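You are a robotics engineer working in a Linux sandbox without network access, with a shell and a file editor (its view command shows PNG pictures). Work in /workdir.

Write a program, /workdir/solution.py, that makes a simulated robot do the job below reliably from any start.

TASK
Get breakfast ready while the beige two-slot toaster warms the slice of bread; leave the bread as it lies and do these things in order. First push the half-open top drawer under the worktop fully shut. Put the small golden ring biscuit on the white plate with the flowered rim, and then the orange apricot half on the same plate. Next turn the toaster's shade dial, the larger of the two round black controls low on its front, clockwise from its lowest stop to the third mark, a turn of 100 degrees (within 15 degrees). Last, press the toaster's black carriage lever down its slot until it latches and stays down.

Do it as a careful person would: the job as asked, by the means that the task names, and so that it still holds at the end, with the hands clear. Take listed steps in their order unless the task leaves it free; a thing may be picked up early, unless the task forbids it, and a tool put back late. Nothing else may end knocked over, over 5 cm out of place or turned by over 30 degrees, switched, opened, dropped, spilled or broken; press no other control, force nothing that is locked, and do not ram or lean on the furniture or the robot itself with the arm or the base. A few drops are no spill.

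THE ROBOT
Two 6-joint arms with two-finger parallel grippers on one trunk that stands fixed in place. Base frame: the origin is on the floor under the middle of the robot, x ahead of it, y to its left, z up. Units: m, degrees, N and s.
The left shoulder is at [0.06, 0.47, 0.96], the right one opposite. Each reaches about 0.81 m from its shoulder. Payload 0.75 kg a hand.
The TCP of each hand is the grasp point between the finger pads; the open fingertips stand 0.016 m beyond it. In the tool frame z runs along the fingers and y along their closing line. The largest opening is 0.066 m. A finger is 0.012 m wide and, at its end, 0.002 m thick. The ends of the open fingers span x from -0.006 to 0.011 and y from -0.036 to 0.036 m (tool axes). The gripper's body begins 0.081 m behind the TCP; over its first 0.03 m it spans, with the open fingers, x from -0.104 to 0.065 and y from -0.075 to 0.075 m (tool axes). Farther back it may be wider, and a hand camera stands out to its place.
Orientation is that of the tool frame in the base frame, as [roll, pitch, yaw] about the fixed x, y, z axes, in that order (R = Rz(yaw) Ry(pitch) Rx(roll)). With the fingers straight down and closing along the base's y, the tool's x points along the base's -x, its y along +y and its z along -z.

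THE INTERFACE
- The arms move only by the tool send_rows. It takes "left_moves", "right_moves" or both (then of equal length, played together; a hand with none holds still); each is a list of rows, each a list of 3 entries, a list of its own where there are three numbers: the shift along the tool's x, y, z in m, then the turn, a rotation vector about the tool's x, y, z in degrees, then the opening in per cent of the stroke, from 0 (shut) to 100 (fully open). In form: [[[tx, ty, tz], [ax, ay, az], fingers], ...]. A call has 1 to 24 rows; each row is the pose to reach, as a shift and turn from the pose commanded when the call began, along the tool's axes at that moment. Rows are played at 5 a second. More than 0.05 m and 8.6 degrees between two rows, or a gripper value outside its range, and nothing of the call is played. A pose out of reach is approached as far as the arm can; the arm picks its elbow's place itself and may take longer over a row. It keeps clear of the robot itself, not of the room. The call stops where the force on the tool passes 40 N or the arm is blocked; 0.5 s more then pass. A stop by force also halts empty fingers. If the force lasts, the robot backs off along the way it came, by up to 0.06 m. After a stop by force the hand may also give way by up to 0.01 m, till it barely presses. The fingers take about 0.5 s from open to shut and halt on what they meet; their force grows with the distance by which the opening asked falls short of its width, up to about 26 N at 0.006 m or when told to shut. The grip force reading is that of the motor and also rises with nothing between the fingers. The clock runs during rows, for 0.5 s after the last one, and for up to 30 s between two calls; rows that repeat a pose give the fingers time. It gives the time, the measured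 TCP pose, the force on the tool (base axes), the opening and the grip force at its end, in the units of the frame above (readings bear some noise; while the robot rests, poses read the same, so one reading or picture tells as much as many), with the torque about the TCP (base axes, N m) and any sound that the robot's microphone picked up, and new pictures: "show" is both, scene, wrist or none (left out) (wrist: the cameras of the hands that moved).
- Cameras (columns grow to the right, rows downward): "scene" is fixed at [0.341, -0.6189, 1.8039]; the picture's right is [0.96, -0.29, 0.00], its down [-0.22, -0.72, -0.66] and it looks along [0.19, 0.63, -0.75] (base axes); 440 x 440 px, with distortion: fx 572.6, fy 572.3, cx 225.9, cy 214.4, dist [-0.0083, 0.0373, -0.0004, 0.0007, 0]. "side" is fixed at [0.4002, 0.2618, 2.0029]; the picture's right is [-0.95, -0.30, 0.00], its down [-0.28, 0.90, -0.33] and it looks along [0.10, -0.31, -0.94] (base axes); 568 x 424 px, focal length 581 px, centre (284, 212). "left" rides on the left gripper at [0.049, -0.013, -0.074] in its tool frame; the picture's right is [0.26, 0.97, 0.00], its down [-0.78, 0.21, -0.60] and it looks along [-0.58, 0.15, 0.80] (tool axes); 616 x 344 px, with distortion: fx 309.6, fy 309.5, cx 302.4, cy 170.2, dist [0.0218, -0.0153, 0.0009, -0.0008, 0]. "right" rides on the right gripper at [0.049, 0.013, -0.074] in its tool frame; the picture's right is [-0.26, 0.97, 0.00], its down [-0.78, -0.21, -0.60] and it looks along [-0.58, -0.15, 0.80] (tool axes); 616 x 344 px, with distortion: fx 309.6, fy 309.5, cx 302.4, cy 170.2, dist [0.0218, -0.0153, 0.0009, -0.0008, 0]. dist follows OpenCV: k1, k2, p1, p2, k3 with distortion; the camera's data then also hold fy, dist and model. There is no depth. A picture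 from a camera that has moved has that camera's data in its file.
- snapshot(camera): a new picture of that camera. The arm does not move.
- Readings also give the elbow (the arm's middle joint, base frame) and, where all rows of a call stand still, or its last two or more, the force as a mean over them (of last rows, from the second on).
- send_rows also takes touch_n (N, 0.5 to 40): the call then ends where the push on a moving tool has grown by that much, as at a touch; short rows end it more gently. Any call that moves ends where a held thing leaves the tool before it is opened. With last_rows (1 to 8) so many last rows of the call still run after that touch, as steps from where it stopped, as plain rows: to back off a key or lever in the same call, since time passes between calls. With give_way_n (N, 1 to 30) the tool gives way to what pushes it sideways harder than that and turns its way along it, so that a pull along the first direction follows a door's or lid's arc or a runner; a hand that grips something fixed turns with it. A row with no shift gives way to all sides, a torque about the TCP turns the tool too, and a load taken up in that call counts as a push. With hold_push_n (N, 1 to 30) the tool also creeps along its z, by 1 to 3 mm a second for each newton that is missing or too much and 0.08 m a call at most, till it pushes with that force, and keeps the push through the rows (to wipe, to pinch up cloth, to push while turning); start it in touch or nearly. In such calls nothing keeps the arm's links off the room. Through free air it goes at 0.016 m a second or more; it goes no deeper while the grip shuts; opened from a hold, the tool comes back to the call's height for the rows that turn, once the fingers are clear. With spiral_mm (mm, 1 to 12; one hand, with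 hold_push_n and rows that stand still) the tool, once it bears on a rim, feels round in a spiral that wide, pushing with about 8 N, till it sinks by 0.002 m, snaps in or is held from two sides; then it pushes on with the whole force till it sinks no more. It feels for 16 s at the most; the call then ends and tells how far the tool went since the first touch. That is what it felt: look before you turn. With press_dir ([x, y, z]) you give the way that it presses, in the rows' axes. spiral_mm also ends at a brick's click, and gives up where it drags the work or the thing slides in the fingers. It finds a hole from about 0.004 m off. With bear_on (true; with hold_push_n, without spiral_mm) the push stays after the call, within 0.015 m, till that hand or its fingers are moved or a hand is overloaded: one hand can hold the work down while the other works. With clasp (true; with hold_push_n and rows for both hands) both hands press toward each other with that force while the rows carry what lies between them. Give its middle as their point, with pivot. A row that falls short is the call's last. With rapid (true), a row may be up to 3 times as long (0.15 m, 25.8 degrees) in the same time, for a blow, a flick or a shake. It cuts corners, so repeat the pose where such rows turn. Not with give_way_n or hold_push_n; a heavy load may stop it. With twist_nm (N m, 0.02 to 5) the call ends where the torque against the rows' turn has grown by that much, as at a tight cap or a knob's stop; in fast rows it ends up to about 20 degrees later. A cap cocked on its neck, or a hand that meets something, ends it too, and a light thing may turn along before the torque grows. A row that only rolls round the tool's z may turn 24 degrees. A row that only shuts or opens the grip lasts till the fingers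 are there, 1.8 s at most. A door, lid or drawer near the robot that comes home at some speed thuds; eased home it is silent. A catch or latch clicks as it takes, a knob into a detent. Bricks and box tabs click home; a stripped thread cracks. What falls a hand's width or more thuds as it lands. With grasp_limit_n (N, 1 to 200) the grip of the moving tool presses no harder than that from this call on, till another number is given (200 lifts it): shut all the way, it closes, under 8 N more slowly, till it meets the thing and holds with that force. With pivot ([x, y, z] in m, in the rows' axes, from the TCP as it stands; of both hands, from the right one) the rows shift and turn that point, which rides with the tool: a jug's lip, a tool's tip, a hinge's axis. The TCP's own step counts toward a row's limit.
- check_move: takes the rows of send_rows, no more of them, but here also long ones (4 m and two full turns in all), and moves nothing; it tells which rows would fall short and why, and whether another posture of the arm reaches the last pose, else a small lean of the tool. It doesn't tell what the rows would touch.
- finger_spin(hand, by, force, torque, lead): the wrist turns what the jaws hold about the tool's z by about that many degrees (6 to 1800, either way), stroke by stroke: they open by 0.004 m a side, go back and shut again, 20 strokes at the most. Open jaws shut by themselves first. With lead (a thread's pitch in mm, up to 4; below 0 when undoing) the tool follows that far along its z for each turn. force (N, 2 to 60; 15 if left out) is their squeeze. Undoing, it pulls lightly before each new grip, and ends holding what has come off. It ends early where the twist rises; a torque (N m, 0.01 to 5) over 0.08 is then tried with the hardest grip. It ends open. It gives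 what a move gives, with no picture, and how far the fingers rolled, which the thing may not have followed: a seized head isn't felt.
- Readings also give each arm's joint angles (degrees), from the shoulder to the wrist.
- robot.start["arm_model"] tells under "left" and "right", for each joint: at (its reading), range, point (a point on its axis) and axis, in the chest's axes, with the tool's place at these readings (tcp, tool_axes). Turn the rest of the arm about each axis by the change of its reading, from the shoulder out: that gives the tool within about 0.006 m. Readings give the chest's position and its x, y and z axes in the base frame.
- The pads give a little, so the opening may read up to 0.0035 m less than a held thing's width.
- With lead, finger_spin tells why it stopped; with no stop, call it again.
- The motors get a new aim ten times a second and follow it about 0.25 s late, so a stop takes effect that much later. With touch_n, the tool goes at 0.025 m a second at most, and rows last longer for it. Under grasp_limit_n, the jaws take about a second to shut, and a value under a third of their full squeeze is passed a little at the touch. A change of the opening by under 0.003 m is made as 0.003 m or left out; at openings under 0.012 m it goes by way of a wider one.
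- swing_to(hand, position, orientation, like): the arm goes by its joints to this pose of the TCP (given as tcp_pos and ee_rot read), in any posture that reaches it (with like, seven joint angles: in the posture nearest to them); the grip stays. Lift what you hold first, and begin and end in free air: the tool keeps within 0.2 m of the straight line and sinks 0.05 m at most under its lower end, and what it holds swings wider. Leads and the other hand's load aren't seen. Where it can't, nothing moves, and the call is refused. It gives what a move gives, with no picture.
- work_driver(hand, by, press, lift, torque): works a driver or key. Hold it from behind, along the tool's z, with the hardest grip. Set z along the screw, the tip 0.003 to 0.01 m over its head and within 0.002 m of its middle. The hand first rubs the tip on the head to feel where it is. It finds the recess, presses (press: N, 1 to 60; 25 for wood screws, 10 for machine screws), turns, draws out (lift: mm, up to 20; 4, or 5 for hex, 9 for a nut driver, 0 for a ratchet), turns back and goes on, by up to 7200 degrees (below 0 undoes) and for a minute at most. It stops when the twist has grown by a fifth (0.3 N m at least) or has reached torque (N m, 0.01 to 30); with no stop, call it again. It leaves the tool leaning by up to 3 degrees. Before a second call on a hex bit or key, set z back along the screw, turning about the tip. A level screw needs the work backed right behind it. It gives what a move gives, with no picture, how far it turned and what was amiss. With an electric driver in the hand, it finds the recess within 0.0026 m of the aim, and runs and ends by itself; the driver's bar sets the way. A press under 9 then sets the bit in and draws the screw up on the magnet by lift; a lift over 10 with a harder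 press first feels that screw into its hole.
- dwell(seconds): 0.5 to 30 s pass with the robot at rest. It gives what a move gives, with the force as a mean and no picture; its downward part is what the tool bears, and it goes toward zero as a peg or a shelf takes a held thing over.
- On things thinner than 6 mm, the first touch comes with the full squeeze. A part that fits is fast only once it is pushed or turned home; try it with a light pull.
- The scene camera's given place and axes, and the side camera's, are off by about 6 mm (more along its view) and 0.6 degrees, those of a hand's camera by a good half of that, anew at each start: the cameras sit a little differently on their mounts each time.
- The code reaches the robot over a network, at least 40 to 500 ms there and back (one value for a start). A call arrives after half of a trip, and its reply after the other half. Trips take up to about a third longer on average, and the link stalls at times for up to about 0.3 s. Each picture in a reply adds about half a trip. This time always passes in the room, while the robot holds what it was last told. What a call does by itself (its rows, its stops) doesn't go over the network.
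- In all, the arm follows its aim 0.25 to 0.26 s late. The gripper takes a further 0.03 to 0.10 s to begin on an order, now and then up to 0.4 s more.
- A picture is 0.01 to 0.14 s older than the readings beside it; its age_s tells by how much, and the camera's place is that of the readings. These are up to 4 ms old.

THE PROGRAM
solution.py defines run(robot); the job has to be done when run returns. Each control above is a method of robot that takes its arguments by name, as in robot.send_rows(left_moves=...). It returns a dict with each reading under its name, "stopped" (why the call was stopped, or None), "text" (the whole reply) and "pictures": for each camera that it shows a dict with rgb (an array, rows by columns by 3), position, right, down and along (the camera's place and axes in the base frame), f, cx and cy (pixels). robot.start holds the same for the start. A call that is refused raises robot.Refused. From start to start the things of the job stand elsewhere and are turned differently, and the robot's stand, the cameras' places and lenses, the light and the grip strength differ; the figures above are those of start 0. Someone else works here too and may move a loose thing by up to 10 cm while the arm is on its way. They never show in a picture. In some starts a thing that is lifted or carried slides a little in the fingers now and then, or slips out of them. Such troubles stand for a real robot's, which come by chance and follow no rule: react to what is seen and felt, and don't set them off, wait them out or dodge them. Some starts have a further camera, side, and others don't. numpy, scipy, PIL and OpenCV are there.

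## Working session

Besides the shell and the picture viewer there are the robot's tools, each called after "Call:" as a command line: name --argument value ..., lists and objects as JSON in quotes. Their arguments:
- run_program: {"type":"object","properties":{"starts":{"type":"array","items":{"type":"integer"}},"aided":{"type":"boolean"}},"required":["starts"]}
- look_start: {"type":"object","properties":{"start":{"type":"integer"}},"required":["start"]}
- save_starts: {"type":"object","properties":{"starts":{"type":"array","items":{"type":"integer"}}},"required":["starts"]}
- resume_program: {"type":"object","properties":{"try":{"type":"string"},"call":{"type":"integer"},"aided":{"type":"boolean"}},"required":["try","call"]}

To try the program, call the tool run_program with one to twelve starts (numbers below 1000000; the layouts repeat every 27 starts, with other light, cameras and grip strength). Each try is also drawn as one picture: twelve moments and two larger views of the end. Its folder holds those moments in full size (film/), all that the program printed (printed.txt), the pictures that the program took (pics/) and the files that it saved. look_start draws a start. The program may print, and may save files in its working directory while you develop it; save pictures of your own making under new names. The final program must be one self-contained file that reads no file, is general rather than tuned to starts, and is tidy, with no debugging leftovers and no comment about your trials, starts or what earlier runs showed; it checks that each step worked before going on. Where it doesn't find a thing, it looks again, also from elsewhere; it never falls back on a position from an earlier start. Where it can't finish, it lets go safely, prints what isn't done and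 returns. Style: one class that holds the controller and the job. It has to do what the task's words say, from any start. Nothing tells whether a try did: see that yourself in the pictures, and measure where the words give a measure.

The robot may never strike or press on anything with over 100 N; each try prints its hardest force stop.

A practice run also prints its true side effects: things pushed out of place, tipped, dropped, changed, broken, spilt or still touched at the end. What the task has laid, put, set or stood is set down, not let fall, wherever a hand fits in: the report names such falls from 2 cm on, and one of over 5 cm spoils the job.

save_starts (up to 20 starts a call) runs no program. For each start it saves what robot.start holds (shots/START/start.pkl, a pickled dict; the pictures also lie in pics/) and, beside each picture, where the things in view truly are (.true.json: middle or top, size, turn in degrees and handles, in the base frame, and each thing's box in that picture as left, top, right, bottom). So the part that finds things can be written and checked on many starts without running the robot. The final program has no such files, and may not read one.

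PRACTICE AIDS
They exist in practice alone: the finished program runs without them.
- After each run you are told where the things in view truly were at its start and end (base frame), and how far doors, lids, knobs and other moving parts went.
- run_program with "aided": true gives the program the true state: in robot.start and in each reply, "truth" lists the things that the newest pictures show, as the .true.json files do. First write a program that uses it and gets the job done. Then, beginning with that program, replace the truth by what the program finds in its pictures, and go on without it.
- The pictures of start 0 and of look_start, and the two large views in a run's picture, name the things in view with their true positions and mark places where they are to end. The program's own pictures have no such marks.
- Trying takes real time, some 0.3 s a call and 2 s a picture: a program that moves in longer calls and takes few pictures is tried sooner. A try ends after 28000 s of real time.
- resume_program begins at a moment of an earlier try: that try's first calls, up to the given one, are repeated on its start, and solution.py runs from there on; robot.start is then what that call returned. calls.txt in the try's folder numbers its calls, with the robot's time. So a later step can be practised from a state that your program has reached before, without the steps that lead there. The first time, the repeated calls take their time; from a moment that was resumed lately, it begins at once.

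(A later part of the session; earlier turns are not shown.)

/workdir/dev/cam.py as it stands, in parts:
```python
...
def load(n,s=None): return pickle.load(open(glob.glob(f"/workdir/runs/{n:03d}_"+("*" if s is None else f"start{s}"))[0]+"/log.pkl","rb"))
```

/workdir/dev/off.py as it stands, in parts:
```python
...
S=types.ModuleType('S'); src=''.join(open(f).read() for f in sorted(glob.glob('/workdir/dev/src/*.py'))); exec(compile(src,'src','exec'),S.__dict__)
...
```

```bash
cd /workdir; cat dev/src/c_job.py; cat dev/hook.py; cat dev/mk.sh dev/lg.sh
```

```text
    # ---- The drawer

    def find_drawer(self):
        """The arm that sees a handle stand out from under the worktop, and that handle."""
        for attempt in range(3):
            for arm in (self.right, self.left):
                views = arm.views if attempt == 0 else self.survey(arm, SURVEY[1:7], attempt)
                handle = self.handle_in(views, self.edge - 0.25, self.edge - 0.015)
                if handle is not None:
                    return arm, handle
        raise RuntimeError('no open drawer is in sight')

    def shut_drawer(self):
        """Pushes the drawer's front with the shut fingers, just above its handle."""
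        arm, handle = self.find_drawer()
        for _ in range(3):
            axes = hand_axes(-10 * arm.side, 72)
            place = np.array([handle[0] - 0.02, handle[1], TOP - 0.082])
            self.swing(arm, place - 0.1 * AHEAD + 0.04 * UP, axes)
            self.fingers(arm, 0)
            self.glide(arm, place, axes)
            home = self.press(arm, (self.edge + 0.045 - place[0]) * AHEAD, 0.007, 0.02)
            self.park(arm)
            views = self.survey(arm, SURVEY[2:6])
            now = self.handle_in(views, handle[0] - 0.02, self.edge + 0.04)
            if now is not None:
                handle = now
            if home and (now is None or now[0] > self.edge - 0.015):
                return
        raise RuntimeError('the drawer does not click shut')

    # ---- The food

    def overview(self, kind):
        """Roughly finds the plate and a food, by the fixed cameras or else by the hands'.

        Gives the food's place, and the places of other food.
        """
        def views():
            for camera in self.fixed_cameras:
                yield self.snapshot(camera)
            for arm, variant in product(self.arms, (0, 1)):
                yield from self.survey(arm, SURVEY[4:], variant)

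        plate, food, others = None, None, []
        for view in views():
            if plate is None:
                plate = self.plate_in(view, (self.edge + 0.12) * AHEAD, 0.35)
            if food is None:
                seen = self.foods(view)
                food = next((f.place for f in seen if f.kind == kind), None)
                others = [f.place for f in seen if f.kind != kind]
            if plate is not None and food is not None:
                self.plate = plate
                return food, others
        raise RuntimeError(f'the {"plate" if plate is None else kind} is not in sight')

    def clearance(self, arm, place, axes, opening):
        """How far the hand keeps from the worktop, the plate's rim and the toaster's controls."""
        half = np.vstack([BODY, FINGER + [0, opening / 2, 0]])
        points = place + np.stack([half, half * [1, -1, 1]], axis=1) @ axes.T
        body, heights, out = points[:len(BODY)], points[..., 2] - TOP, apart(points, self.plate)
        worktop = np.maximum(self.edge - body[..., 0], body[..., 2] - TOP)
        rim = np.maximum(out - PLATE_RADIUS, heights - np.interp(
            out, [PLATE_WELL, PLATE_RADIUS], [PLATE_FLOOR, PLATE_RIM]))[out > PLATE_WELL]
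        local = points - self.toaster.dial
        toaster = np.maximum(-local @ self.toaster.inward - np.where(heights > 0.1, 0.025, 0.008),
                             np.abs(local @ np.cross(UP, self.toaster.inward) - 0.03) - 0.08)
        return min(worktop.min(), rim.min(), toaster.min())

    def stance(self, arm, spot, opening):
        """The hand's best pose with its fingertips down round a spot, and its clearance there."""
        best = Record(merit=-1, gap=-1)
        for swerve, tilt in product(range(-30, 31, 10), range(35, 68, 2)):
            heading = bearing(spot - arm.shoulder) + swerve
            axes = hand_axes(heading, tilt)
            place = spot + np.interp(tilt, [35, 60], [0.001, 0.007]) * toward(heading) - axes @ TIP
            if not self.excess(arm, place + 0.02 * UP, axes).any():
                gap = self.clearance(arm, place, axes, opening)
                merit = min(gap, 0.015) - 0.0001 * (tilt + abs(swerve))
                if merit > best.merit:
                    best = Record(place=place, axes=axes, gap=gap, merit=merit)
        return best

    def plate_stance(self, arm, origin, others, opening):
        """The best stance in the plate's well, clear of other food and near where this one comes from."""
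        stances = [Record(merit=-1, gap=-1)]
        for radius, heading in product((0.032, 0.044), range(0, 360, 20)):
            spot = np.r_[self.plate[:2], TOP + PLATE_FLOOR] + radius * toward(heading)
            if all(apart(spot, other) > 0.057 for other in others):
                stances.append(self.stance(arm, spot, opening))
                stances[-1].merit -= 0.3 * radius + 0.1 * apart(spot, origin)
        return max(stances, key=lambda stance: stance.merit)

    def relay_stance(self, arm, opening):
        """The best stance at a spot beside the plate from which the other hand can take the food."""
        other = self.left if arm is self.right else self.right
        stances = [Record(merit=-1, gap=-1)]
        for inset, aside in product((0.033, 0.045), np.arange(0.1, 0.2, 0.01)):
            spot = np.array([self.edge + inset, self.plate[1] + arm.side * aside, TOP])
            if apart(spot, self.plate) > PLATE_RADIUS + 0.04:
                mine, theirs = self.stance(arm, spot, opening), self.stance(other, spot, STROKE)
                mine.gap, mine.merit = min(mine.gap, theirs.gap), min(mine.merit, theirs.merit)
                stances.append(mine)
        return max(stances, key=lambda stance: stance.merit)

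    def sight_plate(self, arm):
        """Finds the plate exactly with this arm's camera."""
        for swerve in (0, 15, -15):
            heading = bearing(self.plate - arm.shoulder) + swerve
            plate = self.plate_in(self.look_at(arm, self.plate, heading, 0.3, 42, 25), self.plate, 0.12)
            if plate is not None:
                return plate
        return None

    def sight_food(self, arm, kind, rough):
        """The food's exact place on the surface under it, from two views side by side; or None."""
        heading = bearing(rough - arm.shoulder)
        views = [self.look_at(arm, rough, heading, 0.2, 44, 28, arm.side * aside) for aside in (-0.07, 0.015)]
        level = self.level_near(views, rough) or TOP
        seen = [food.place for view in views for food in self.foods(view, level)
                if food.kind == kind and apart(food.place, rough) < 0.13]
        if not seen or apart(seen[0], seen[-1]) > 0.01:
            return None
        return np.r_[np.mean(seen, axis=0)[:2], level]

    def pick(self, arm, food, stance):
        """Takes the food by its sides. False if it is no longer there, or not held."""
        sink = (food[2] - TOP - 0.001) * UP
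        place, axes = stance.place + sink, stance.axes
        self.glide(arm, place - 0.04 * axes[:, 2] + 0.02 * UP, axes)
        seen = [other.place - food for other in self.foods(self.look(arm), food[2])]
        miss = min(seen, key=np.linalg.norm, default=np.ones(3))
        across = miss @ axes[:, 1]
        if abs(across) > 0.007 or np.linalg.norm(miss[:2]) > 0.018:
            return False
        place = place + across * axes[:, 1]
        if not (self.glide(arm, place + 0.012 * UP, axes, 0.012) and self.glide(arm, place, axes, 0.004)):
            return False
        width = self.fingers(arm, 0, GENTLE)
        if width < 0.024:
            self.fingers(arm, STROKE)
            return False
        arm.load = Record(width=width, sink=sink)
        return True

    def holds(self, arm):
        return self.width(arm) > 0.6 * arm.load.width

    def put(self, arm, stance, lift):
        """Carries the food low to a stance and sets it down there."""
        place = stance.place + arm.load.sink + max(0, 0.003 - stance.gap) * UP
        if self.shift(arm, lift * UP, 0.01) and self.holds(arm):
            if self.glide(arm, np.r_[place[:2], self.pose(arm)[0][2]], stance.axes, 0.015):
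                self.glide(arm, place, stance.axes, 0.006)
        self.let_go(arm)

    def let_go(self, arm):
        self.fingers(arm, arm.load.width + 0.014, GENTLE)
        arm.load = None
        self.shift(arm, 0.035 * UP - 0.01 * self.pose(arm)[1][:, 2], 0.01)

    def move_food(self, arm, kind, rough, others):
        """One try to bring the food onto the plate, or nearer. False if this arm can't get at it."""
        ahead = toward(bearing(rough - arm.shoulder))
        if self.stance(arm, np.r_[rough[:2], TOP] - 0.015 * ahead, STROKE).gap < 0:
            return False
        plate = self.sight_plate(arm)
        if plate is None:
            return True
        bias, self.plate = (plate - self.plate) * [1, 1, 0], plate
        food = self.sight_food(arm, kind, rough + bias)
        if food is None:
            return True
        grasp = self.stance(arm, np.r_[food[:2], TOP], STROKE)
        if grasp.gap < 0.004:
            return False
        goal, lift = self.plate_stance(arm, food, [other + bias for other in others], 0.056), 0.03
        if goal.gap < -0.002:
            relay = self.relay_stance(arm, 0.056)
            if relay.gap > 0.008:
                goal, lift = relay, 0.015
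            elif goal.gap < -0.012:
                raise RuntimeError(f'neither arm can bring the {kind} to the plate')
        if self.pick(arm, food, grasp):
            self.put(arm, goal, lift)
        return True

    def serve(self, kind):
        """Puts a food on the plate, by way of the other hand if need be."""
        for _ in range(10):
            rough, others = self.overview(kind)
            if apart(rough, self.plate) < PLATE_WELL:
                return
            for arm in sorted(self.arms, key=lambda arm: apart(arm.shoulder, self.plate)):
                tried = self.move_food(arm, kind, rough, others)
                self.park(arm)
                if tried:
                    break
        raise RuntimeError(f'the {kind} did not get onto the plate')

    # ---- The toaster

    def find_toaster(self):
        """Roughly finds the toaster's controls, and so the arm that is to work them."""
        for attempt in range(3):
            for arm in (self.right, self.left):
                self.toaster = self.toaster_in(arm.views if attempt == 0 else self.survey(arm, SURVEY[3:], attempt))
                if self.toaster:
                    return min(self.arms, key=lambda arm: apart(arm.shoulder, self.toaster.dial))
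        raise RuntimeError('the toaster is not in sight')

    def front_view(self, arm, swerve, steepness, height=0.05):
        front = self.toaster.dial + 0.02 * np.cross(UP, self.toaster.inward) + height * UP
        return self.look_at(arm, front, bearing(self.toaster.inward) + swerve, 0.23, steepness, 42)

    def sight_toaster(self, arm):
        """Finds the toaster's controls exactly, from close by."""
        for steepness in (15, 22, 10):
            toaster = self.toaster_in([self.front_view(arm, -arm.side * swerve, steepness)
                                       for swerve in (25, 10, -5)])
            if toaster:
                self.toaster = toaster
                return
        raise RuntimeError("the toaster's controls are not in sight")

    def dial_pose(self, standoff, roll=0):
        """The pose with the fingertips round the dial, drawn back and rolled about the dial's axis."""
        inward, spin = self.toaster.inward, turn(roll * self.toaster.inward)
        return (self.toaster.dial + spin @ (0.006 * UP - (0.013 + standoff) * inward),
                spin @ hand_axes(bearing(inward), 57))

    def read_dial(self, arm):
        """Faces the dial from close by, takes its place anew and gives where its mark points."""
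        for standoff in (0.04, 0.06, 0.05):
            self.glide(arm, *self.dial_pose(standoff))
            view = self.look(arm)
            for knob in self.knobs_in(view):
                place = self.on_plane(view, knob.pixel, self.toaster.dial, self.toaster.inward)[0]
                if np.linalg.norm(place - self.toaster.dial) < 0.015:
                    self.toaster.dial = place
                    angle = self.pointer_in(view, knob)
                    if angle is not None:
                        return (angle + 55) % 360 - 55
            self.sight_toaster(arm)
        raise RuntimeError("the dial's mark cannot be seen")

    def set_dial(self):
        """Turns the dial in short strokes, reading its mark after each."""
        arm = self.toaster_arm
        self.sight_toaster(arm)
        self.swing(arm, *self.dial_pose(0.08))
        for _ in range(9):
            missing = SHADE - self.read_dial(arm)
            if abs(missing) < 5:
                return
            stroke = missing / np.ceil(abs(missing) / 40)
            rolls = np.linspace(-stroke / 2, stroke / 2, 9) + 0.08 * abs(stroke) * arm.side
            self.fingers(arm, 2 * DIAL_WIDTH)
            self.glide(arm, *self.dial_pose(0.02, rolls[0]))
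            if self.glide(arm, *self.dial_pose(0, rolls[0]), step=0.006):
                if self.fingers(arm, 0, FIRM) > 0.7 * DIAL_WIDTH:
                    self.follow(arm, [self.dial_pose(0, roll) for roll in rolls[1:]])
                self.fingers(arm, 2 * DIAL_WIDTH)
            self.shift(arm, -0.025 * self.toaster.inward, 0.01)
            self.fingers(arm, STROKE)
        raise RuntimeError('the dial does not come to its mark')

    def sight_paddle(self, arm):
        for swerve, steepness in ((0, 5), (12, 12), (-10, 0), (20, 5)):
            paddle = self.paddle_in(self.front_view(arm, -arm.side * swerve, steepness, 0.08))
            if paddle is not None:
                return paddle
        raise RuntimeError('the lever is not in sight')

    def press_lever(self):
        """Pushes the paddle down with the shut fingertips till it stays down."""
        arm = self.toaster_arm
        raised = None
        for _ in range(4):
            self.sight_toaster(arm)
            paddle, inward = self.sight_paddle(arm), self.toaster.inward
            raised = paddle[2] if raised is None else raised
            if raised - paddle[2] > 0.055:
                return
            axes = hand_axes(bearing(inward) - 15 * arm.side, 62)
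            place = paddle + 0.005 * inward + 0.022 * UP - axes @ TIP
            self.swing(arm, place - 0.08 * inward, axes)
            self.fingers(arm, 0)
            self.glide(arm, place, axes, 0.015)
            self.press(arm, -0.11 * UP, 0.007, 0.08)
            self.shift(arm, 0.012 * UP, 0.006)
            self.shift(arm, 0.02 * UP - 0.08 * inward)
            self.fingers(arm, STROKE)
        raise RuntimeError('the lever does not stay down')

    # ---- The job

    def prepare(self):
        for arm in self.arms:
            self.calibrate(arm)
        self.align()
        self.toaster_arm = self.find_toaster()

    def clear_hands(self):
        for arm in self.arms:
            try:
                if arm.load:
                    self.let_go(arm)
                self.park(arm)
            except (RuntimeError, self.robot.Refused) as trouble:
                print(f'The {arm.name} hand is not back in its place: {trouble}')

    def work(self):
        steps = {'shutting the drawer': self.shut_drawer,
                 'the biscuit onto the plate': lambda: self.serve(BISCUIT),
                 'the apricot onto the plate': lambda: self.serve(APRICOT),
                 'setting the dial': self.set_dial,
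                 'pressing the lever': self.press_lever}
        try:
            self.prepare()
            for name in list(steps):
                steps[name]()
                del steps[name]
        except (RuntimeError, self.robot.Refused) as trouble:
            print(f'Stopped: {trouble}. Not done: {", ".join(steps)}.')
        self.clear_hands()
        if not steps:
            print('Breakfast is ready.')


def run(robot):
    Breakfast(robot).work()

import pickle as _pk, time as _tm, traceback as _tb
np.set_printoptions(suppress=True,linewidth=200)
class Spy:
    def __init__(s,robot):
        s._r=robot; s.start=robot.start; s.Refused=robot.Refused; s.log=[('start',{},robot.start,None)]; s.job=None; s.out=open('out.txt','w')
    def __getattr__(s,name):
        f=getattr(s._r,name)
        def call(**kw):
            import sys
            fr=sys._getframe(1); tags=[]
            while fr and fr.f_code.co_name not in('run','work'): tags+=[n for n in[fr.f_code.co_name] if n not in('g','play','follow','<lambda>','serve','move_food','prepare')]; fr=fr.f_back
            rep=f(**kw); j=s.job
            s.log.append((name,kw,rep,(tags,{a.name:(a.errors.copy(),a.aim.copy(),a.base.copy()) for a in j.arms})))
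            h=kw.get('hand') or ('left' if 'left_moves' in kw else 'right' if 'right_moves' in kw else None)
            if h:
                a=getattr(j,h); q=np.array(rep[h+'_joint angles'])[JOINTS]; p,R,_=j.forward(a,q+a.errors[:6]); p=p+a.base
                extra=[l[:90] for l in rep['text'].split('\n') if not l.startswith(('left','right','chest','time','stops so'))]
                if rep['stopped']: extra=[rep['stopped'][:160]]
                tr=[t['now'] for t in rep.get('truth',[]) if t['name'] in('toaster lever','toaster browning dial','top right sink run drawer')]
                tr+=[t['name'][:4]+str((np.array(t['centre'])*1e3).round().astype(int))+'/%d'%t['tilt'] for t in rep.get('truth',[]) if t['name'] in MIDDLE and np.linalg.norm(p-t['centre'])<.06]
                print(len(s.log)-1,h[0],'<'.join(tags),(p*1e3).round(1),'tilt',round(np.degrees(np.arccos(-R[2,2])),1),'F',np.round(rep[h+'_force']),'w',rep[h+'_gripper_width'],rep[h+'_finger_force'],*tr,*extra,file=s.out)
            elif name!='dwell': print(len(s.log)-1,name,kw,'<'.join(tags),file=s.out)
            return rep
        return call
def dbg(*a): print('   #',*[np.round(x,4) if isinstance(x,(np.ndarray,float)) else x for x in a],file=SPY.out)
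def _fmt(x):
    if isinstance(x,Record): return '{'+' '.join(k+'='+_fmt(v) for k,v in vars(x).items() if k in('kind','place','gap','dial','inward','name'))+(' h%.0f t%.0f'%(bearing(x.axes[:,2]),np.degrees(np.arccos(-x.axes[2,2]))) if hasattr(x,'gap') and hasattr(x,'axes') else '')+'}'
    if isinstance(x,(list,tuple)): return '['+' '.join(map(_fmt,x))+']'
    if isinstance(x,(np.ndarray,float)): return str(np.round(x,4))
    return str(x)
def _wrap(name):
    f=getattr(Breakfast,name)
    def g(s,*a,**k):
        import sys
        r=f(s,*a,**k)
        if sys._getframe(1).f_code.co_name not in('plate_stance','relay_stance'): print('   #',name,_fmt(r),*(['goal',(a[1]*1e3).round(1),'err',((s.pose(a[0])[0]-a[1])*1e3).round(1)] if name=='glide' else []),file=SPY.out)
        return r
    setattr(Breakfast,name,g)
for _n in 'glide press handle_in edge_in toaster_in overview stance plate_stance relay_stance sight_plate sight_food level_near foods read_dial paddle_in pick'.split(): _wrap(_n)
def experiment(job): job.work()
def run(robot):
    global SPY
    SPY=Spy(robot); SPY.job=job=Breakfast(SPY)
    try: experiment(job)
    except Exception: print(_tb.format_exc()[-200:]); _tb.print_exc(file=SPY.out)
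    finally:
        SPY.out.close(); _pk.dump(SPY.log,open('log.pkl','wb'))
cd /workdir; cat dev/src/*.py dev/hook.py > solution.py; python3 -c "import solution"; rm -rf __pycache__
# usage: lg.sh run_glob from to
awk -v a=$2 -v b=$3 '$1 ~ /^[0-9]+$/ {n=$1} n>=a && n<=b' /workdir/runs/$1/out.txt | grep -v "snapshot\|# foods\|<park" | sed 's/ 0\.0 0\.0 -0\.0//; s/glide<//; s/  */ /g' | awk '/# glide/ {sub(/.*err/,"err"); printf " %s", $0; next} {printf "\n%s", $0}' | cut -c1-${4:-190}; echo
```

```bash
cd /workdir; sh dev/lg.sh 013_start0 55 200 220; cat dev/t28.py; cat dev/off.py
```

```text
55 r swing<shut_drawer [ 373.7 -204.5 866.3] tilt 71.5 F [4. 3. 5.] w 0.0659 0.0 0.09 0.0 -0.0
56 r fingers<shut_drawer [ 372.4 -205.8 866. ] tilt 71.7 F [ 2. -1. 5.] w 0.0 5.1 0.09 0.0 -0.0
57 r shut_drawer [ 472.5 -203.4 827.2] tilt 71.8 F [-9. -7. 7.] w 0.0 4.7 0.09 0.0 -0.0 err [ 0.2 1.6 -0.8]
58 r press<shut_drawer [ 479.8 -203.8 827.5] tilt 72.0 F [-10. -6. 6.] w 0.0 5.1 0.09 0.0 -0.0
59 r press<shut_drawer [ 486.4 -203.9 826.6] tilt 71.9 F [-10. -6. 7.] w 0.0 5.2 0.09 0.0 -0.0
60 r press<shut_drawer [ 493.7 -203.7 826.7] tilt 71.5 F [-10. -7. 7.] w 0.0 4.6 0.09 0.0 -0.0
61 r press<shut_drawer [ 500.8 -203.6 827. ] tilt 71.6 F [-10. -6. 7.] w 0.0 4.9 0.09 0.0 -0.0
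62 r press<shut_drawer [ 506.8 -201.6 827.6] tilt 72.1 F [-14. -9. 8.] w 0.0 5.6 0.0895 0.0 -0.0
63 r press<shut_drawer [ 512.6 -201.2 827.4] tilt 71.9 F [-15. -7. 8.] w 0.0 4.7 0.0833 0.0 -0.0
64 r press<shut_drawer [ 518.2 -201. 827.4] tilt 71.9 F [-14. -6. 8.] w 0.0 5.7 0.0775 0.0 -0.0
65 r press<shut_drawer [ 524.5 -201.6 826.8] tilt 71.8 F [-16. -4. 8.] w 0.0 4.9 0.0713 0.0 -0.0
66 r press<shut_drawer [ 531.2 -201.6 828.2] tilt 71.9 F [-16. -5. 7.] w 0.0 5.1 0.0653 0.0 -0.0
67 r press<shut_drawer [ 538. -202.8 827.1] tilt 71.4 F [-16. -4. 7.] w 0.0 5.2 0.0582 0.0 -0.0
68 r press<shut_drawer [ 544.2 -203.7 826.3] tilt 71.7 F [-16. -4. 8.] w 0.0 4.7 0.0515 0.0 -0.0
69 r press<shut_drawer [ 551.7 -204. 827.2] tilt 71.7 F [-17. -3. 7.] w 0.0 5.0 0.0447 0.0 -0.0
70 r press<shut_drawer [ 558.8 -203.5 826.5] tilt 72.2 F [-16. -4. 10.] w 0.0 4.6 0.037 0.0 -0.0
71 r press<shut_drawer [ 565.6 -203.4 827.2] tilt 71.8 F [-17. -4. 8.] w 0.0 5.2 0.0303 0.0 -0.0
72 r press<shut_drawer [ 572.3 -203.9 826.4] tilt 71.5 F [-17. -4. 7.] w 0.0 5.1 0.0237 0.0 -0.0
73 r press<shut_drawer [ 580.1 -204.6 826.9] tilt 71.6 F [-14. -5. 7.] w 0.0 5.4 0.0158 0.0 -0.0
74 r press<shut_drawer [ 591.2 -211.4 827.4] tilt 71.9 F [-11. -5. 8.] w 0.0 5.1 heard: click
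 # press True err [2.1 0.4 6. ]
78 r swing<station<survey<shut_drawer [ 340.1 -321.3 1001.6] tilt 4.5 F [2. 1. 6.] w 0.0655 0.0
81 r swing<station<survey<shut_drawer [ 356.9 -204.9 963.9] tilt 14.0 F [-10. -10. -2.] w 0.0655 0.0
84 r swing<station<survey<shut_drawer [ 400.9 -121.8 1073.1] tilt 9.8 F [-16. -18. -12.] w 0.0655 0.1
87 r swing<station<survey<shut_drawer [ 462.8 -195.1 1101.3] tilt 22.6 F [17. 12. 9.] w 0.0655 0.1
90 r swing<station<survey<shut_drawer [ 304.8 -469.8 1145.7] tilt 4.1 F [11. 0. 9.] w 0.0655 0.1
 # handle_in [ 0.5803 -0.215 0.795 ]
 # overview [[0.7114 0.2743 0.915 ] [[ 0.619 -0.0877 0.9185]]]
 # stance {place=[0.6954 0.2791 0.9276] gap=0.0238 h-17 t35}
92 l swing<look_at<sight_plate [ 549.8 198.6 1077.1] tilt 23.5 F [-18. 11. -9.] w 0.0659 0.0
 # sight_plate [0.6593 0.098 0.931 ]
95 l look_at<sight_food [ 619.2 228.5 1010.8] tilt 28.1 F [-14. 7. -2.] w 0.0659 0.1 err [ 1.5 0.3 -0.9]
98 l look_at<sight_food [ 644.2 308.9 1012.7] tilt 27.9 F [ 7. -3. -4.] w 0.0659 0.1 err [ 0.1 -0.2 1.1]
 # level_near 0.9135
 # sight_food [0.692 0.259 0.9135]
 # stance {place=[0.6904 0.2595 0.9276] gap=0.0189 h-18 t35}
 # plate_stance {place=[0.6333 0.1195 0.9326] gap=0.0154 h-31 t35}
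101 l pick [668.3 267.2 978.2] tilt 34.4 F [ 4. -0. 6.] w 0.0659 0.0 err [-0.3 0.4 -4.7]
104 l pick [690.3 258.2 939.2] tilt 34.6 F [-23. 8. -1.] w 0.0659 0.0 ring[696 261 915]/0 err [-0. -1. -3.]
105 l pick [690. 258.9 930.6] tilt 34.7 F [14. -5. 12.] w 0.0659 0.2 ring[696 261 915]/0 err [-0.3 -0.4 0.5]
106 l fingers<pick [690.4 259. 930.5] tilt 35.3 F [-11. 4. 2.] w 0.0488 1.1 ring[696 261 915]/0
 # pick True
107 l shift<put [689.6 258.5 958.7] tilt 34.9 F [-1. 1. -8.] w 0.0386 5.7 ring[698 259 942]/0 err [-0.8 -0.5 -1.8]
108 l put [633.4 120. 955. ] tilt 34.6 F [-25. 16. -4.] w 0.0386 5.1 ring[641 119 939]/0 err [ 0. 0.6 -3.7]
109 l put [634.3 118.4 935.2] tilt 35.3 F [ 16. -10. 12.] w 0.0386 3.9 ring[642 117 920]/0 err [ 0.9 -1. 0. ]
110 l fingers<let_go<put [632.3 114.3 935.6] tilt 35.5 F [11. -8. 11.] w 0.0624 0.1 ring[645 122 920]/0
111 l shift<let_go<put [628.4 118.4 974.2] tilt 34.9 F [ 0. -0. -9.] w 0.0624 0.1 ring[645 122 920]/0 err [ 1. 1.1 -4.5] err [-0.4 -0.1 -0.4]
 # overview [[0.6591 0.1383 0.915 ] [[ 0.619 -0.0877 0.9185]]]
 # overview [[ 0.619 -0.0877 0.9185] [[0.6591 0.1383 0.915 ]]]
 # stance {place=[ 0.6062 -0.0749 0.9247] gap=0.0154 h-45 t61}
117 l swing<look_at<sight_plate [ 550.1 200.2 1076.3] tilt 23.4 F [-19. 10. -8.] w 0.0655 0.0
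 # sight_plate [0.6623 0.099 0.931 ]
120 l swing<look_at<sight_food [478.9 -38.9 978.6] tilt 26.5 F [-18. 22. -6.] w 0.0655 0.1
123 l look_at<sight_food [537.1 8.9 997.7] tilt 29.0 F [ 4. -4. -1.] w 0.0655 0.1 err [-45. 42.7 -17.4]
 # level_near 0.909
 # sight_food [ 0.6101 -0.1017 0.909 ]
 # stance {gap=-1} err [-0.1 -0.1 -2. ]
 # stance {place=[ 0.6052 -0.0972 0.9276] gap=0.0234 h34 t35}
128 r swing<look_at<sight_plate [ 511.3 -59.9 1038.3] tilt 23.4 F [-21. -18. -10.] w 0.0655 0.0
 # sight_plate [0.6653 0.106 0.931 ]
131 r look_at<sight_food [ 536.5 -72.1 1011.6] tilt 27.6 F [25. 22. 8.] w 0.0655 0.1 err [ 1. -1.3 -3.3]
134 r look_at<sight_food [ 583.7 -140. 1011.1] tilt 27.6 F [-21. -12. -6.] w 0.0655 0.1 err [-0.1 0.7 -3.8]
 # level_near 0.9095
 # sight_food [ 0.6042 -0.0941 0.9095]
 # stance {place=[ 0.6028 -0.0951 0.9276] gap=0.0257 h35 t35}
 # plate_stance {gap=-1}
 # relay_stance {place=[ 0.6059 -0.085 0.9276] gap=0.0154 h35 t35}
137 r pick [ 583.2 -108.3 975.7] tilt 34.7 F [25. 16. 4.] w 0.0655 0.0 err [-0.8 -0.2 -3.2]
140 r pick [602. -94.5 933.8] tilt 34.6 F [-22. -14. -2.] w 0.0655 0.0 apri[609 -94 918]/0 err [-0.5 0.2 -4.3]
141 r pick [602.8 -94.2 929.2] tilt 35.2 F [11. 8. 14.] w 0.0655 0.1 apri[609 -94 918]/0 err [0.3 0.5 3.1]
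142 r fingers<pick [602.8 -94.5 929.6] tilt 35.5 F [-7. -5. 5.] w 0.0433 3.0 apri[609 -94 918]/0
 # pick True
143 r shift<put [602.4 -93.9 944.9] tilt 35.5 F [-1. -1. -6.] w 0.0273 0.0 apri[609 -89 920]/13 err [-0.4 0.7 0.3]
144 r put [606.9 -85.4 946.4] tilt 35.1 F [-14. -10. 0.] w 0.009 0.6 apri[611 -88 918]/0 err [ 1. -0.4 1.5]
145 r put [608.9 -82.4 942.1] tilt 37.0 F [16. 9. 18.] w 0.0 20.1 apri[611 -86 917]/6 err [ 3. 2.6 15.9]
146 r fingers<let_go<put [603.1 -77.4 930.4] tilt 36.0 F [-4. -2. 6.] w 0.0566 0.1 apri[609 -84 917]/0
147 r shift<let_go<put [599.9 -83.5 970.1] tilt 35.7 F [-3. -2. -9.] w 0.0569 0.2 apri[609 -84 917]/0 err [ 1.5 -2.6 -3.4] err [ 0.2 -0.6 -0.1]
 # overview [[ 0.619 -0.0779 0.9185] [[0.6591 0.1383 0.915 ]]]
 # stance {place=[ 0.6059 -0.0657 0.925 ] gap=0.0186 h-34 t59}
152 l swing<look_at<sight_plate [ 550.4 200.4 1077. ] tilt 23.4 F [-19. 11. -8.] w 0.0655 0.1
 # sight_plate [0.6623 0.099 0.931 ]
155 l swing<look_at<sight_food [483.3 -35. 981.3] tilt 26.6 F [-19. 24. -7.] w 0.0655 0.2
158 l look_at<sight_food [540.3 14.2 996. ] tilt 28.7 F [-5. 3. -9.] w 0.0655 0.1 err [-41.2 38.4 -19.2]
 # level_near 0.9105
 # sight_food [ 0.6057 -0.0862 0.9105]
 # stance {place=[ 0.6031 -0.0836 0.9243] gap=0.0128 h-46 t63}
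 # plate_stance {place=[0.6552 0.0689 0.9323] gap=0.0142 h-44 t41}
161 l pick [576.6 -56.6 955.7] tilt 62.2 F [ 3. -4. 6.] w 0.0655 0.0 apri[609 -84 917]/0 err [-1.5 1.5 -6.2]
164 l pick [602.2 -83.8 931. ] tilt 62.3 F [-25. 25. 0.] w 0.0655 0.0 apri[609 -84 917]/0 err [-0.9 -0.3 -4.8]
165 l pick [603.9 -84.2 927.5] tilt 63.7 F [ 17. -18. 9.] w 0.0651 0.1 apri[609 -84 917]/0 err [ 0.8 -0.6 3.7]
166 l fingers<pick [611.2 -77. 927.8] tilt 63.8 F [-4. 5. 4.] w 0.0363 2.6 apri[615 -77 917]/0
 # pick True
167 l shift<put [608.2 -79.7 952.7] tilt 63.6 F [ 6. -4. -6.] w 0.0351 3.6 apri[612 -80 940]/0 err [-3. -2.7 -5.1]
168 l put [655.1 69. 947.5] tilt 40.8 F [-15. 9. -2.] w 0.0343 5.2 apri[655 73 934]/23 err [-0.1 0.1 -5.2]
169 l put [655.5 68.7 936.3] tilt 41.6 F [ 22. -14. 3.] w 0.0343 4.2 apri[656 72 924]/20 err [ 0.2 -0.2 4.5]
170 l fingers<let_go<put [655.4 69. 936.5] tilt 41.8 F [ 29. -18. 5.] w 0.0499 0.1 apri[654 71 922]/0
171 l shift<let_go<put [651.1 73.5 974.5] tilt 41.5 F [ 15. -10. -4.] w 0.0503 0.1 apri[654 71 922]/0 err [ 0.5 -0.1 -4.5] err [-0.3 0.2 -3.5]
 # overview [[0.6665 0.0819 0.9185] [[0.6571 0.1501 0.915 ]]]
176 r swing<look_at<front_view<sight_toaster<set_dial [ 571.3 -200.9 1025.6] tilt 40.4 F [-15. -9. -4.] w 0.0659 0.0
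179 r look_at<front_view<sight_toaster<set_dial [ 559.3 -166. 1035.1] tilt 41.9 F [-15. -12. -6.] w 0.0659 0.1 err [-0.3 -0.6 -1.9]
182 r look_at<front_view<sight_toaster<set_dial [ 553.5 -129.1 1034.1] tilt 41.9 F [-18. -18. -7.] w 0.0659 0.0 err [-0.8 1. -2.9]
 # toaster_in {dial=[ 0.6912 -0.1478 0.9494] inward=[ 0.9999 0.0127 -0. ]}
185 r swing<set_dial [ 597.6 -148.1 951.4] tilt 56.2 F [3. 4. 5.] w 0.0659 0.1
186 r read_dial<set_dial [ 638. -148. 951.7] tilt 56.7 F [-18. -12. 2.] w 0.0659 0.2 err [-0.2 0.4 -3.6]
 # read_dial -2.3022
189 r fingers<set_dial [ 638.9 -147.5 951.5] tilt 56.9 F [-12. -9. 2.] w 0.0429 0.0
190 r set_dial [ 658.3 -146.9 951.1] tilt 58.8 F [-22. -19. -1.] w 0.0429 0.0 err [ 0.1 -0.4 -4.1]
191 r set_dial [ 677. -145.9 949.4] tilt 58.7 F [-27. -20. -2.] w 0.0429 0.1 err [-1.1 0.3 -5.9]
192 r fingers<set_dial [ 678.3 -147.7 949. ] tilt 58.4 F [-17. -12. 2.] w 0.0218 12.5 0.0 0.7 -0.0
193 r set_dial [ 677.6 -148.4 949.3] tilt 57.8 F [27. 18. -4.] w 0.0218 15.5 0.0 34.6 -0.0
194 r fingers<set_dial [ 677.5 -149.4 948.5] tilt 57.7 F [0. 1. 0.] w 0.0441 0.2 0.0 34.6 -0.0
195 r shift<set_dial [ 652.5 -148.5 944.6] tilt 57.5 F [21. 14. -3.] w 0.0441 0.1 0.0 34.6 -0.0 err [-0. 1.2 -3.9]
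196 r fingers<set_dial [ 652.5 -149.5 944.6] tilt 57.3 F [2. 2. 1.] w 0.0659 0.0 0.0 34.6 -0.0
197 r read_dial<set_dial [ 638.5 -149.3 954. ] tilt 56.8 F [ 2. -1. -9.] w 0.0659 0.1 0.0 34.6 -0.0 err [ 0.3 -0.6 -1.6]
 # read_dial 31.2667
200 r fingers<set_dial [ 639. -148.2 958.1] tilt 57.2 F [ 9. 7. -4.] w 0.0445 0.0 0.0 34.6 -0.0

from off import *
def lags(d):
    L=pickle.load(open(d+'/log.pkl','rb')); out=[]; last={}
    for i,(name,kw,rep,info) in enumerate(L):
        if name in('snapshot','start'): continue
        for h in('left','right'):
            q=np.array(rep[h+'_joint angles'])[S.JOINTS]
            if h+'_moves' in kw and 'glide' in info[0] and i+1<len(L):
                aim=info[1][h][1]; out.append((i,h,info[0],q-last[h],q-aim,q))
            last[h]=q
    return out
if __name__=='__main__':
  for i,h,t,dq,lag,q in lags(runs(13)[0]):
    if h=='left' or 125<i<150: print(i,h[0],t[-1][:6] if t[-1]!='move_food' else '',t[1][:7],' '.join('%s%5.2f'%('+' if a>.3 else '-' if a<-.3 else ' ',b) for a,b in zip(dq,lag)),q[[1,2]].round(),dq[1].round(1))
import sys,glob,pickle,os,types,time,numpy as np,cv2
sys.path.insert(0,'/workdir/dev')
np.set_printoptions(suppress=True,linewidth=200)
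S=types.ModuleType('S'); src=''.join(open(f).read() for f in sorted(glob.glob('/workdir/dev/src/*.py'))); exec(compile(src,'src','exec'),S.__dict__)
class Fake:
    Refused=Exception
    def __init__(s,L): s.L=L; s.start=L[0][2]; s.i=0
    def snapshot(s,camera): return s.L[s.i][2]
    def dwell(s,seconds): return s.job.state
def runs(*ns): return [d for n in ns for d in sorted(glob.glob(f'/workdir/runs/{n:03d}_*'))]
def mounted(a,v): return S.Record(**{**vars(v),'place':a.mount[0],'axes':a.mount[1]})
def open_run(d,refit=False):
    L=pickle.load(open(d+'/log.pkl','rb')); F=Fake(L); j=F.job=S.Breakfast(F); V={'left':[],'right':[],'fixed':[]}
    for i,(name,kw,rep,info) in enumerate(L):
        F.i=i
        if name=='snapshot':
            c=kw['camera']
            v=j.look(getattr(j,c)) if c in V else j.snapshot(c); v.i=i; v.tags=info[0]; v.truth={t['name']:t for t in rep.get('truth',[])}; V[c if c in V else 'fixed'].append(v)
        elif 'left_joint angles' in rep: j.state=rep
    for a in j.arms:
        sv=[v for v in V[a.name] if 'calibrate' in v.tags]
        if not sv: continue
        if refit: a.ok=j.fit_errors(a,sv)
        else:
            a.errors=L[-1][3][1][a.name][0]; a.base=(L[-1][3][1][a.name]+(np.zeros(3),))[2]
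            a.free=j.between_fingers(mounted(a,sv[0]),np.max([v.raw.max(axis=2) for v in sv],axis=0))
        a.survey=a.views=sv
        for v in V[a.name]: v.place,v.axes=j.camera_pose(a,v,a.errors); v.free=a.free
    T={t['name']:t for t in L[0][2].get('truth',[])}
    return j,V,T,L
```

```bash
cd /workdir/dev; cat > t29.py <<'E'
from off import *
d=sys.argv[1]
d=glob.glob('/workdir/runs/'+d)[0]
L=pickle.load(open(d+'/log.pkl','rb')); last={}; lastaim={}
for i,(name,kw,rep,info) in enumerate(L):
    if name in('snapshot',): continue
    for h in('left','right'):
        q=np.array(rep[h+'_joint angles'])[S.JOINTS]
        if info is not None and h==sys.argv[2] and (h+'_moves' in kw or (name=='dwell' and np.abs(q-last[h]).max()>.05)) and int(sys.argv[3])<=i<=int(sys.argv[4]):
            aim=info[1][h][1]; dq=q-last[h]
            print('%3d %-14s'%(i,'<'.join(t[:6] for t in info[0] if t!='glide')[:14]),' '.join('%6.1f|%5.2f'%(a,b) for a,b in zip(dq,q-aim)),q[[1,2,4]].round(),len(kw.get(h+'_moves',[])))
        last[h]=q
E
python3 t29.py 013_start0 left 90 175;  python3 t29.py 013_start0 right 125 215
```

```text
 93 look<look_a<si    0.0|-0.09    0.1| 0.23   -0.2| 0.81    0.0|-0.23   -0.1| 0.23    0.0| 0.11 [25. 55. 74.] 0
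 95 look_a<sight_    -4.6| 0.08    7.0| 0.30    2.6| 0.81   -3.8| 0.15  -13.8| 0.20    8.5|-0.19 [32. 57. 60.] 5
 98 look_a<sight_    -9.6| 0.13   -0.8| 2.77    0.9| 0.43    5.2|-0.09    0.0| 0.24  -10.9| 0.11 [31. 58. 60.] 4
101 pick              3.6|-0.16    4.3| 0.47    1.5|-0.11   -1.9| 0.13  -12.4| 0.56    3.5|-0.40 [35. 60. 48.] 5
102 look<pick         0.0|-0.16    0.0| 0.47    0.1|-0.01    0.0| 0.13   -0.1| 0.46    0.0|-0.40 [35. 60. 48.] 0
104 pick              0.1|-0.09    7.0| 0.54   -5.0| 0.58    0.1| 0.18   -2.2| 0.71    0.1|-0.34 [42. 55. 46.] 5
105 pick              0.0|-0.01    0.1| 0.67    1.5|-0.59   -0.2| 0.04   -1.7| 0.98    0.2|-0.15 [42. 56. 44.] 4
106 finger<pick       0.0|-0.01   -0.3| 0.37    0.8| 0.21   -0.1|-0.06   -1.1|-0.12    0.0|-0.15 [42. 57. 43.] 3
107 shift<put         0.0|-0.01   -0.7| 2.76   -4.3| 0.86    0.3| 0.20    5.4| 0.08   -0.1|-0.19 [42. 53. 48.] 5
108 put              13.1|-0.11    2.8| 0.38   -4.5| 1.01   -0.5|-0.16    2.0|-0.22    0.7| 0.30 [44. 48. 50.] 11
109 put               0.0|-0.07    0.3| 0.24    3.5|-0.29    0.3|-0.24   -4.5| 0.07   -0.8|-0.10 [45. 52. 46.] 5
110 finger<let_go<    0.3| 0.23    0.0| 0.24    0.0|-0.29    0.4| 0.16   -0.2|-0.13   -0.4|-0.50 [45. 52. 45.] 3
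111 shift<let_go<p   -0.1| 0.13   -1.7| 3.22   -4.5| 0.45   -0.1| 0.06    6.8| 0.22    0.2|-0.30 [43. 47. 52.] 7
112 shift<park        0.1| 0.21  -20.4| 2.56   27.1|-0.01   -0.2|-0.11   -6.7| 0.30    0.5| 0.16 [22. 74. 46.] 6
113 finger<park      -0.1| 0.11    0.0| 2.56    0.2| 0.19    0.3| 0.19   -0.2| 0.10   -0.3|-0.14 [22. 75. 45.] 3
118 look<look_a<si    0.0|-0.21    0.3| 0.37   -0.6| 0.64    0.0| 0.17    0.0| 0.26    0.0|-0.08 [25. 55. 74.] 0
121 look<look_a<si    0.0|-0.01    0.1| 0.58   -0.2| 0.65   -0.1|-0.09   -0.2| 0.00    0.1| 0.07 [52. 27. 72.] 0
123 look_a<sight_    -7.7| 0.20   -0.9| 2.37   -1.2| 0.40    3.9|-0.14   -0.3| 0.14   -8.1|-0.01 [51. 26. 72.] 5
124 look<look_a<si    0.0| 0.20   -0.1| 2.27    0.0| 0.40    0.0|-0.14    0.0| 0.14    0.0|-0.01 [51. 26. 72.] 0
126 shift<park       -0.3| 0.18  -25.4| 2.81   37.6|-0.19    0.2|-0.27  -11.9| 0.52   -0.5| 0.33 [26. 63. 60.] 6
129 look<look_a<si   -0.1| 0.07    0.0| 1.36    0.1|-0.12    0.0| 0.01    0.0| 0.04    0.0|-0.29 [-23.  96. 100.] 0
153 look<look_a<si    0.0|-0.21    0.3| 0.47   -0.4| 0.54    0.0| 0.07    0.0| 0.46    0.0| 0.02 [25. 54. 74.] 0
156 look<look_a<si    0.0|-0.18    0.1| 0.60   -0.2| 0.55    0.0| 0.34    0.1| 0.18    0.1|-0.28 [52. 27. 72.] 0
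158 look_a<sight_    -7.6| 0.23   -1.3| 1.99    0.3| 1.80    3.4|-0.25   -1.2|-0.58   -7.5| 0.32 [50. 27. 71.] 5
159 look<look_a<si    0.0| 0.23   -0.1| 1.89   -0.1| 1.70    0.0|-0.25    0.1|-0.48   -0.1| 0.22 [50. 27. 71.] 0
161 pick              2.5|-0.08   -2.3| 0.07   28.2| 0.66   -3.9|-0.66  -59.3| 0.38    5.3| 0.74 [48. 55. 12.] 7
164 pick             -0.1| 0.16   14.3| 0.55  -22.9| 0.58    2.2| 0.35    8.5| 0.34   -2.6|-0.58 [62. 32. 21.] 5
165 pick              0.0| 0.17   -0.1| 0.41    1.7|-0.15   -0.9|-0.04   -3.0|-0.19    0.7|-0.43 [62. 34. 18.] 3
166 finger<pick      -0.8|-0.63   -0.1| 0.31    0.2| 0.05    0.4| 0.36   -0.2|-0.39   -0.5|-0.93 [62. 34. 17.] 3
167 shift<put         0.3|-0.15   -0.7| 2.71   -3.5| 1.59    0.2|-0.24    4.4|-0.80   -0.2| 0.28 [61. 30. 22.] 6
168 put             -13.5| 0.10   -4.2| 0.03   -2.7| 2.03   10.6| 0.09   30.7|-1.02  -15.1|-0.13 [57. 28. 52.] 12
169 put               0.0| 0.05   -1.4| 2.07    5.2| 0.27    0.6| 0.11   -4.5|-0.03   -0.8| 0.07 [56. 33. 48.] 4
170 finger<let_go<    0.0| 0.05   -0.4| 1.67    0.8| 1.07    0.0| 0.11   -0.6|-0.63   -0.3|-0.23 [55. 34. 47.] 3
171 shift<let_go<p   -0.1| 0.19   -1.2| 3.00   -5.1| 0.90   -0.9| 0.01    6.5|-0.33    1.4|-0.04 [54. 29. 54.] 6
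172 shift<park       -1.9| 0.13  -24.7| 2.75   37.5| 0.13    3.5|-0.10  -11.9| 0.30   -5.6|-0.03 [30. 66. 42.] 6
173 finger<park      -0.1| 0.03   -0.1| 2.65    0.1| 0.23    0.5| 0.40    0.0| 0.30   -0.3|-0.33 [29. 66. 42.] 3
129 look<look_a<si    0.0|-0.12    0.0|-0.07    0.0| 1.87    0.0|-0.04   -0.3|-0.52    0.0|-0.02 [44. 28. 86.] 0
131 look_a<sight_    -1.3|-0.00   -4.2| 2.96   14.2|-0.30   -3.5| 0.20  -13.7| 0.63    7.5|-0.31 [40. 42. 72.] 3
132 look<look_a<si    0.0|-0.00    0.0| 2.96    0.1|-0.20    0.0| 0.20    0.0| 0.63    0.0|-0.31 [40. 42. 72.] 0
134 look_a<sight_    -9.0| 0.14   -0.5| 0.52    0.9| 0.80    4.8| 0.06   -0.6|-0.09   -9.6| 0.13 [40. 43. 72.] 4
135 look<look_a<si   -0.1| 0.04    0.0| 0.52    0.0| 0.80    0.0| 0.06    0.0|-0.09    0.0| 0.13 [40. 43. 72.] 0
137 pick              3.0|-0.15   -2.0| 2.66   12.8| 0.26   -1.5| 0.32  -18.0| 0.22    2.9|-0.42 [38. 56. 54.] 4
138 look<pick         0.0|-0.15    0.0| 2.66    0.0| 0.26    0.0| 0.32   -0.1| 0.12    0.0|-0.42 [38. 56. 54.] 0
140 pick              0.1|-0.13    7.5| 0.42   -5.6| 1.04   -0.1| 0.26   -1.7| 0.37    0.0|-0.50 [45. 50. 52.] 5
141 pick              0.1|-0.01   -0.1| 0.30    1.3|-0.42   -0.5|-0.19   -1.8| 0.58    0.9| 0.42 [45. 52. 50.] 3
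142 finger<pick       0.0|-0.01   -0.3|-0.00    0.6| 0.18   -0.1|-0.29   -0.6|-0.02   -0.1| 0.32 [45. 52. 50.] 3
143 shift<put         0.0|-0.01   -0.4| 2.60   -2.2| 0.88    0.3| 0.00    2.6|-0.19   -0.4|-0.07 [44. 50. 52.] 4
144 put               0.3|-0.24    3.1| 0.18   -6.2| 0.55    0.3|-0.16    3.5|-0.05   -0.3| 0.08 [48. 44. 56.] 2
145 put               0.1|-0.23   -0.6|-0.73    2.7|-0.86    0.1|-0.04   -4.0|-0.08    0.0|-0.33 [47. 46. 52.] 5
146 finger<let_go<    0.6| 0.37    0.5|-0.23    0.9| 0.04    0.1| 0.06   -0.4|-0.48    0.0|-0.33 [48. 47. 51.] 3
147 shift<let_go<p   -0.3| 0.08   -2.1| 2.78   -3.8| 1.15    0.1| 0.20    6.2|-0.33    0.2|-0.20 [45. 44. 58.] 7
148 shift<park       -0.2| 0.12  -21.2| 2.57   29.0|-0.07    0.1|-0.31   -7.8| 0.35   -0.4| 0.17 [24. 73. 50.] 6
149 finger<park      -0.1| 0.02   -0.1| 2.47    0.2| 0.13    0.5| 0.19   -0.1| 0.25   -0.4|-0.23 [24. 73. 50.] 3
153 look<look_a<si    0.0| 0.08    0.0| 1.09    0.1| 0.04    0.0| 0.00    0.0|-0.04    0.0|-0.19 [-20.  94. 105.] 0
156 look<look_a<si    0.0| 0.08    0.0| 0.99    0.1| 0.14    0.0| 0.00    0.0|-0.04    0.0|-0.19 [-20.  94. 105.] 0
177 look<look_a<fr    0.0|-0.10    0.0| 0.32   -0.1| 0.87    0.0|-0.09    0.0| 0.35    0.0|-0.06 [20. 78. 44.] 0
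179 look_a<front_<    8.6|-0.21    2.5| 0.01   -4.9| 1.42  -20.4| 0.20    6.1|-0.61   32.2| 0.07 [23. 73. 50.] 4
180 look<look_a<fr    0.0|-0.21    0.0| 0.01    0.0| 1.42   -0.1| 0.10    0.0|-0.61    0.0| 0.07 [23. 73. 50.] 0
182 look_a<front_<    7.0|-0.05    9.4| 0.15  -15.2| 1.36  -10.4| 0.20   15.6|-0.55   19.7|-0.04 [32. 57. 66.] 4
183 look<look_a<fr    0.0|-0.05    0.0| 0.15   -0.1| 1.26    0.0| 0.20    0.0|-0.55    0.0|-0.04 [32. 57. 66.] 0
186 read_d<set_di    -2.9| 0.16    6.2| 0.38  -11.0| 0.98    5.8|-0.05   -0.4| 0.30   -8.8| 0.06 [41. 66. 39.] 4
187 look<read_d<se    0.0| 0.16    0.1| 0.48   -0.1| 0.88    0.0|-0.05   -0.1| 0.20    0.0| 0.06 [41. 66. 39.] 0
189 finger<set_di     0.0| 0.16    0.1| 0.58   -0.1| 0.78   -0.3|-0.35    0.0| 0.20    0.4| 0.46 [41. 66. 39.] 3
190 set_di            1.9|-0.17   10.5| 0.57  -18.5| 0.63   -0.9| 0.47   15.9| 0.05  -19.7| 0.06 [51. 47. 54.] 5
191 set_di           -1.1| 0.26    5.7| 0.48  -10.7| 1.08    3.4|-0.17    2.0|-0.01   -5.9| 0.48 [57. 37. 56.] 5
192 finger<set_di    -0.2| 0.06    0.4| 0.88   -0.9| 0.18    0.6| 0.43    0.5| 0.49   -0.7|-0.22 [57. 36. 57.] 3
193 set_di           -5.4| 0.30  -12.4| 3.10   23.3|-0.07    8.5|-0.66  -27.5| 0.31   24.7| 0.35 [45. 59. 30.] 9
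194 finger<set_di     0.0| 0.30    0.0| 3.10    0.1| 0.03   -0.3|-0.96    0.2| 0.51    0.4| 0.75 [45. 59. 30.] 3
195 shift<set_di      1.5|-0.09   -4.4| 3.02    8.8|-0.28   -7.3| 0.26   -1.8| 0.31    8.9|-0.03 [41. 68. 28.] 4
196 finger<set_di     0.0|-0.09    0.0| 3.02   -0.1|-0.38    0.2| 0.46    0.4| 0.71   -0.1|-0.13 [41. 68. 28.] 3
197 read_d<set_di     3.2|-0.22   -0.2| 2.74   -1.8| 0.92   -3.9| 0.35   10.5|-0.23   -8.1|-0.02 [40. 66. 39.] 4
198 look<read_d<se    0.1|-0.12    0.0| 2.74   -0.1| 0.82   -0.2| 0.15    0.0|-0.23    0.1| 0.08 [40. 66. 39.] 0
200 finger<set_di     0.0|-0.12   -0.1| 2.64   -0.3| 0.52    0.1| 0.25    0.2|-0.03    0.0| 0.08 [40. 66. 39.] 3
201 set_di            2.0|-0.11   11.0| 0.46  -18.1| 0.95   -1.2| 0.44   15.4|-0.15  -19.3| 0.12 [51. 48. 54.] 5
202 set_di           -1.3| 0.12    5.5| 0.15  -10.5| 1.64    3.4|-0.20    1.7|-0.52   -5.9| 0.57 [57. 37. 56.] 5
203 finger<set_di    -0.2|-0.08    0.1| 0.25   -0.1| 1.54    0.0|-0.20    0.1|-0.42    0.0| 0.57 [57. 37. 56.] 3
204 set_di           -5.5| 0.10  -12.0| 2.98   22.4| 0.18    9.8|-0.01  -27.3|-0.18   23.7|-0.12 [45. 59. 29.] 9
205 finger<set_di     0.0| 0.10   -0.1| 2.88    0.1| 0.28   -0.3|-0.31   -0.1|-0.28    0.3| 0.18 [45. 60. 29.] 3
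206 shift<set_di      1.4|-0.18   -4.5| 2.91    9.0|-0.05   -7.6| 0.21   -1.9| 0.24    9.0|-0.14 [40. 68. 27.] 4
207 finger<set_di     0.0|-0.18    0.0| 2.91    0.0|-0.05    0.5| 0.71    0.3| 0.54   -0.4|-0.54 [40. 68. 27.] 3
208 read_d<set_di     3.5|-0.23    0.3| 0.38   -2.5| 0.83   -4.3| 0.60   11.4|-0.41   -7.3| 0.10 [41. 66. 39.] 4
209 look<read_d<se    0.0|-0.23    0.1| 0.48    0.0| 0.83    0.0| 0.60    0.1|-0.31    0.0| 0.10 [41. 66. 39.] 0
211 finger<set_di     0.1|-0.13    0.0| 0.48   -0.3| 0.53    0.0| 0.60    0.3|-0.01   -0.3|-0.20 [41. 66. 39.] 3
212 set_di            1.9|-0.23   10.6| 0.41  -18.2| 1.01   -1.3| 0.68   15.5|-0.24  -19.4| 0.08 [51. 48. 54.] 5
213 set_di           -1.1| 0.19    5.7| 0.27  -11.0| 1.27    3.5| 0.14    2.2|-0.13   -6.4| 0.05 [57. 36. 57.] 5
214 finger<set_di    -0.2|-0.01    0.1| 0.37   -0.2| 1.07    0.0| 0.14    0.0|-0.13   -0.1|-0.05 [57. 36. 57.] 3
215 set_di           -5.5| 0.25  -12.2| 3.07   22.9|-0.10    9.3|-0.36  -27.4| 0.33   24.8| 0.09 [45. 59. 29.] 9
```

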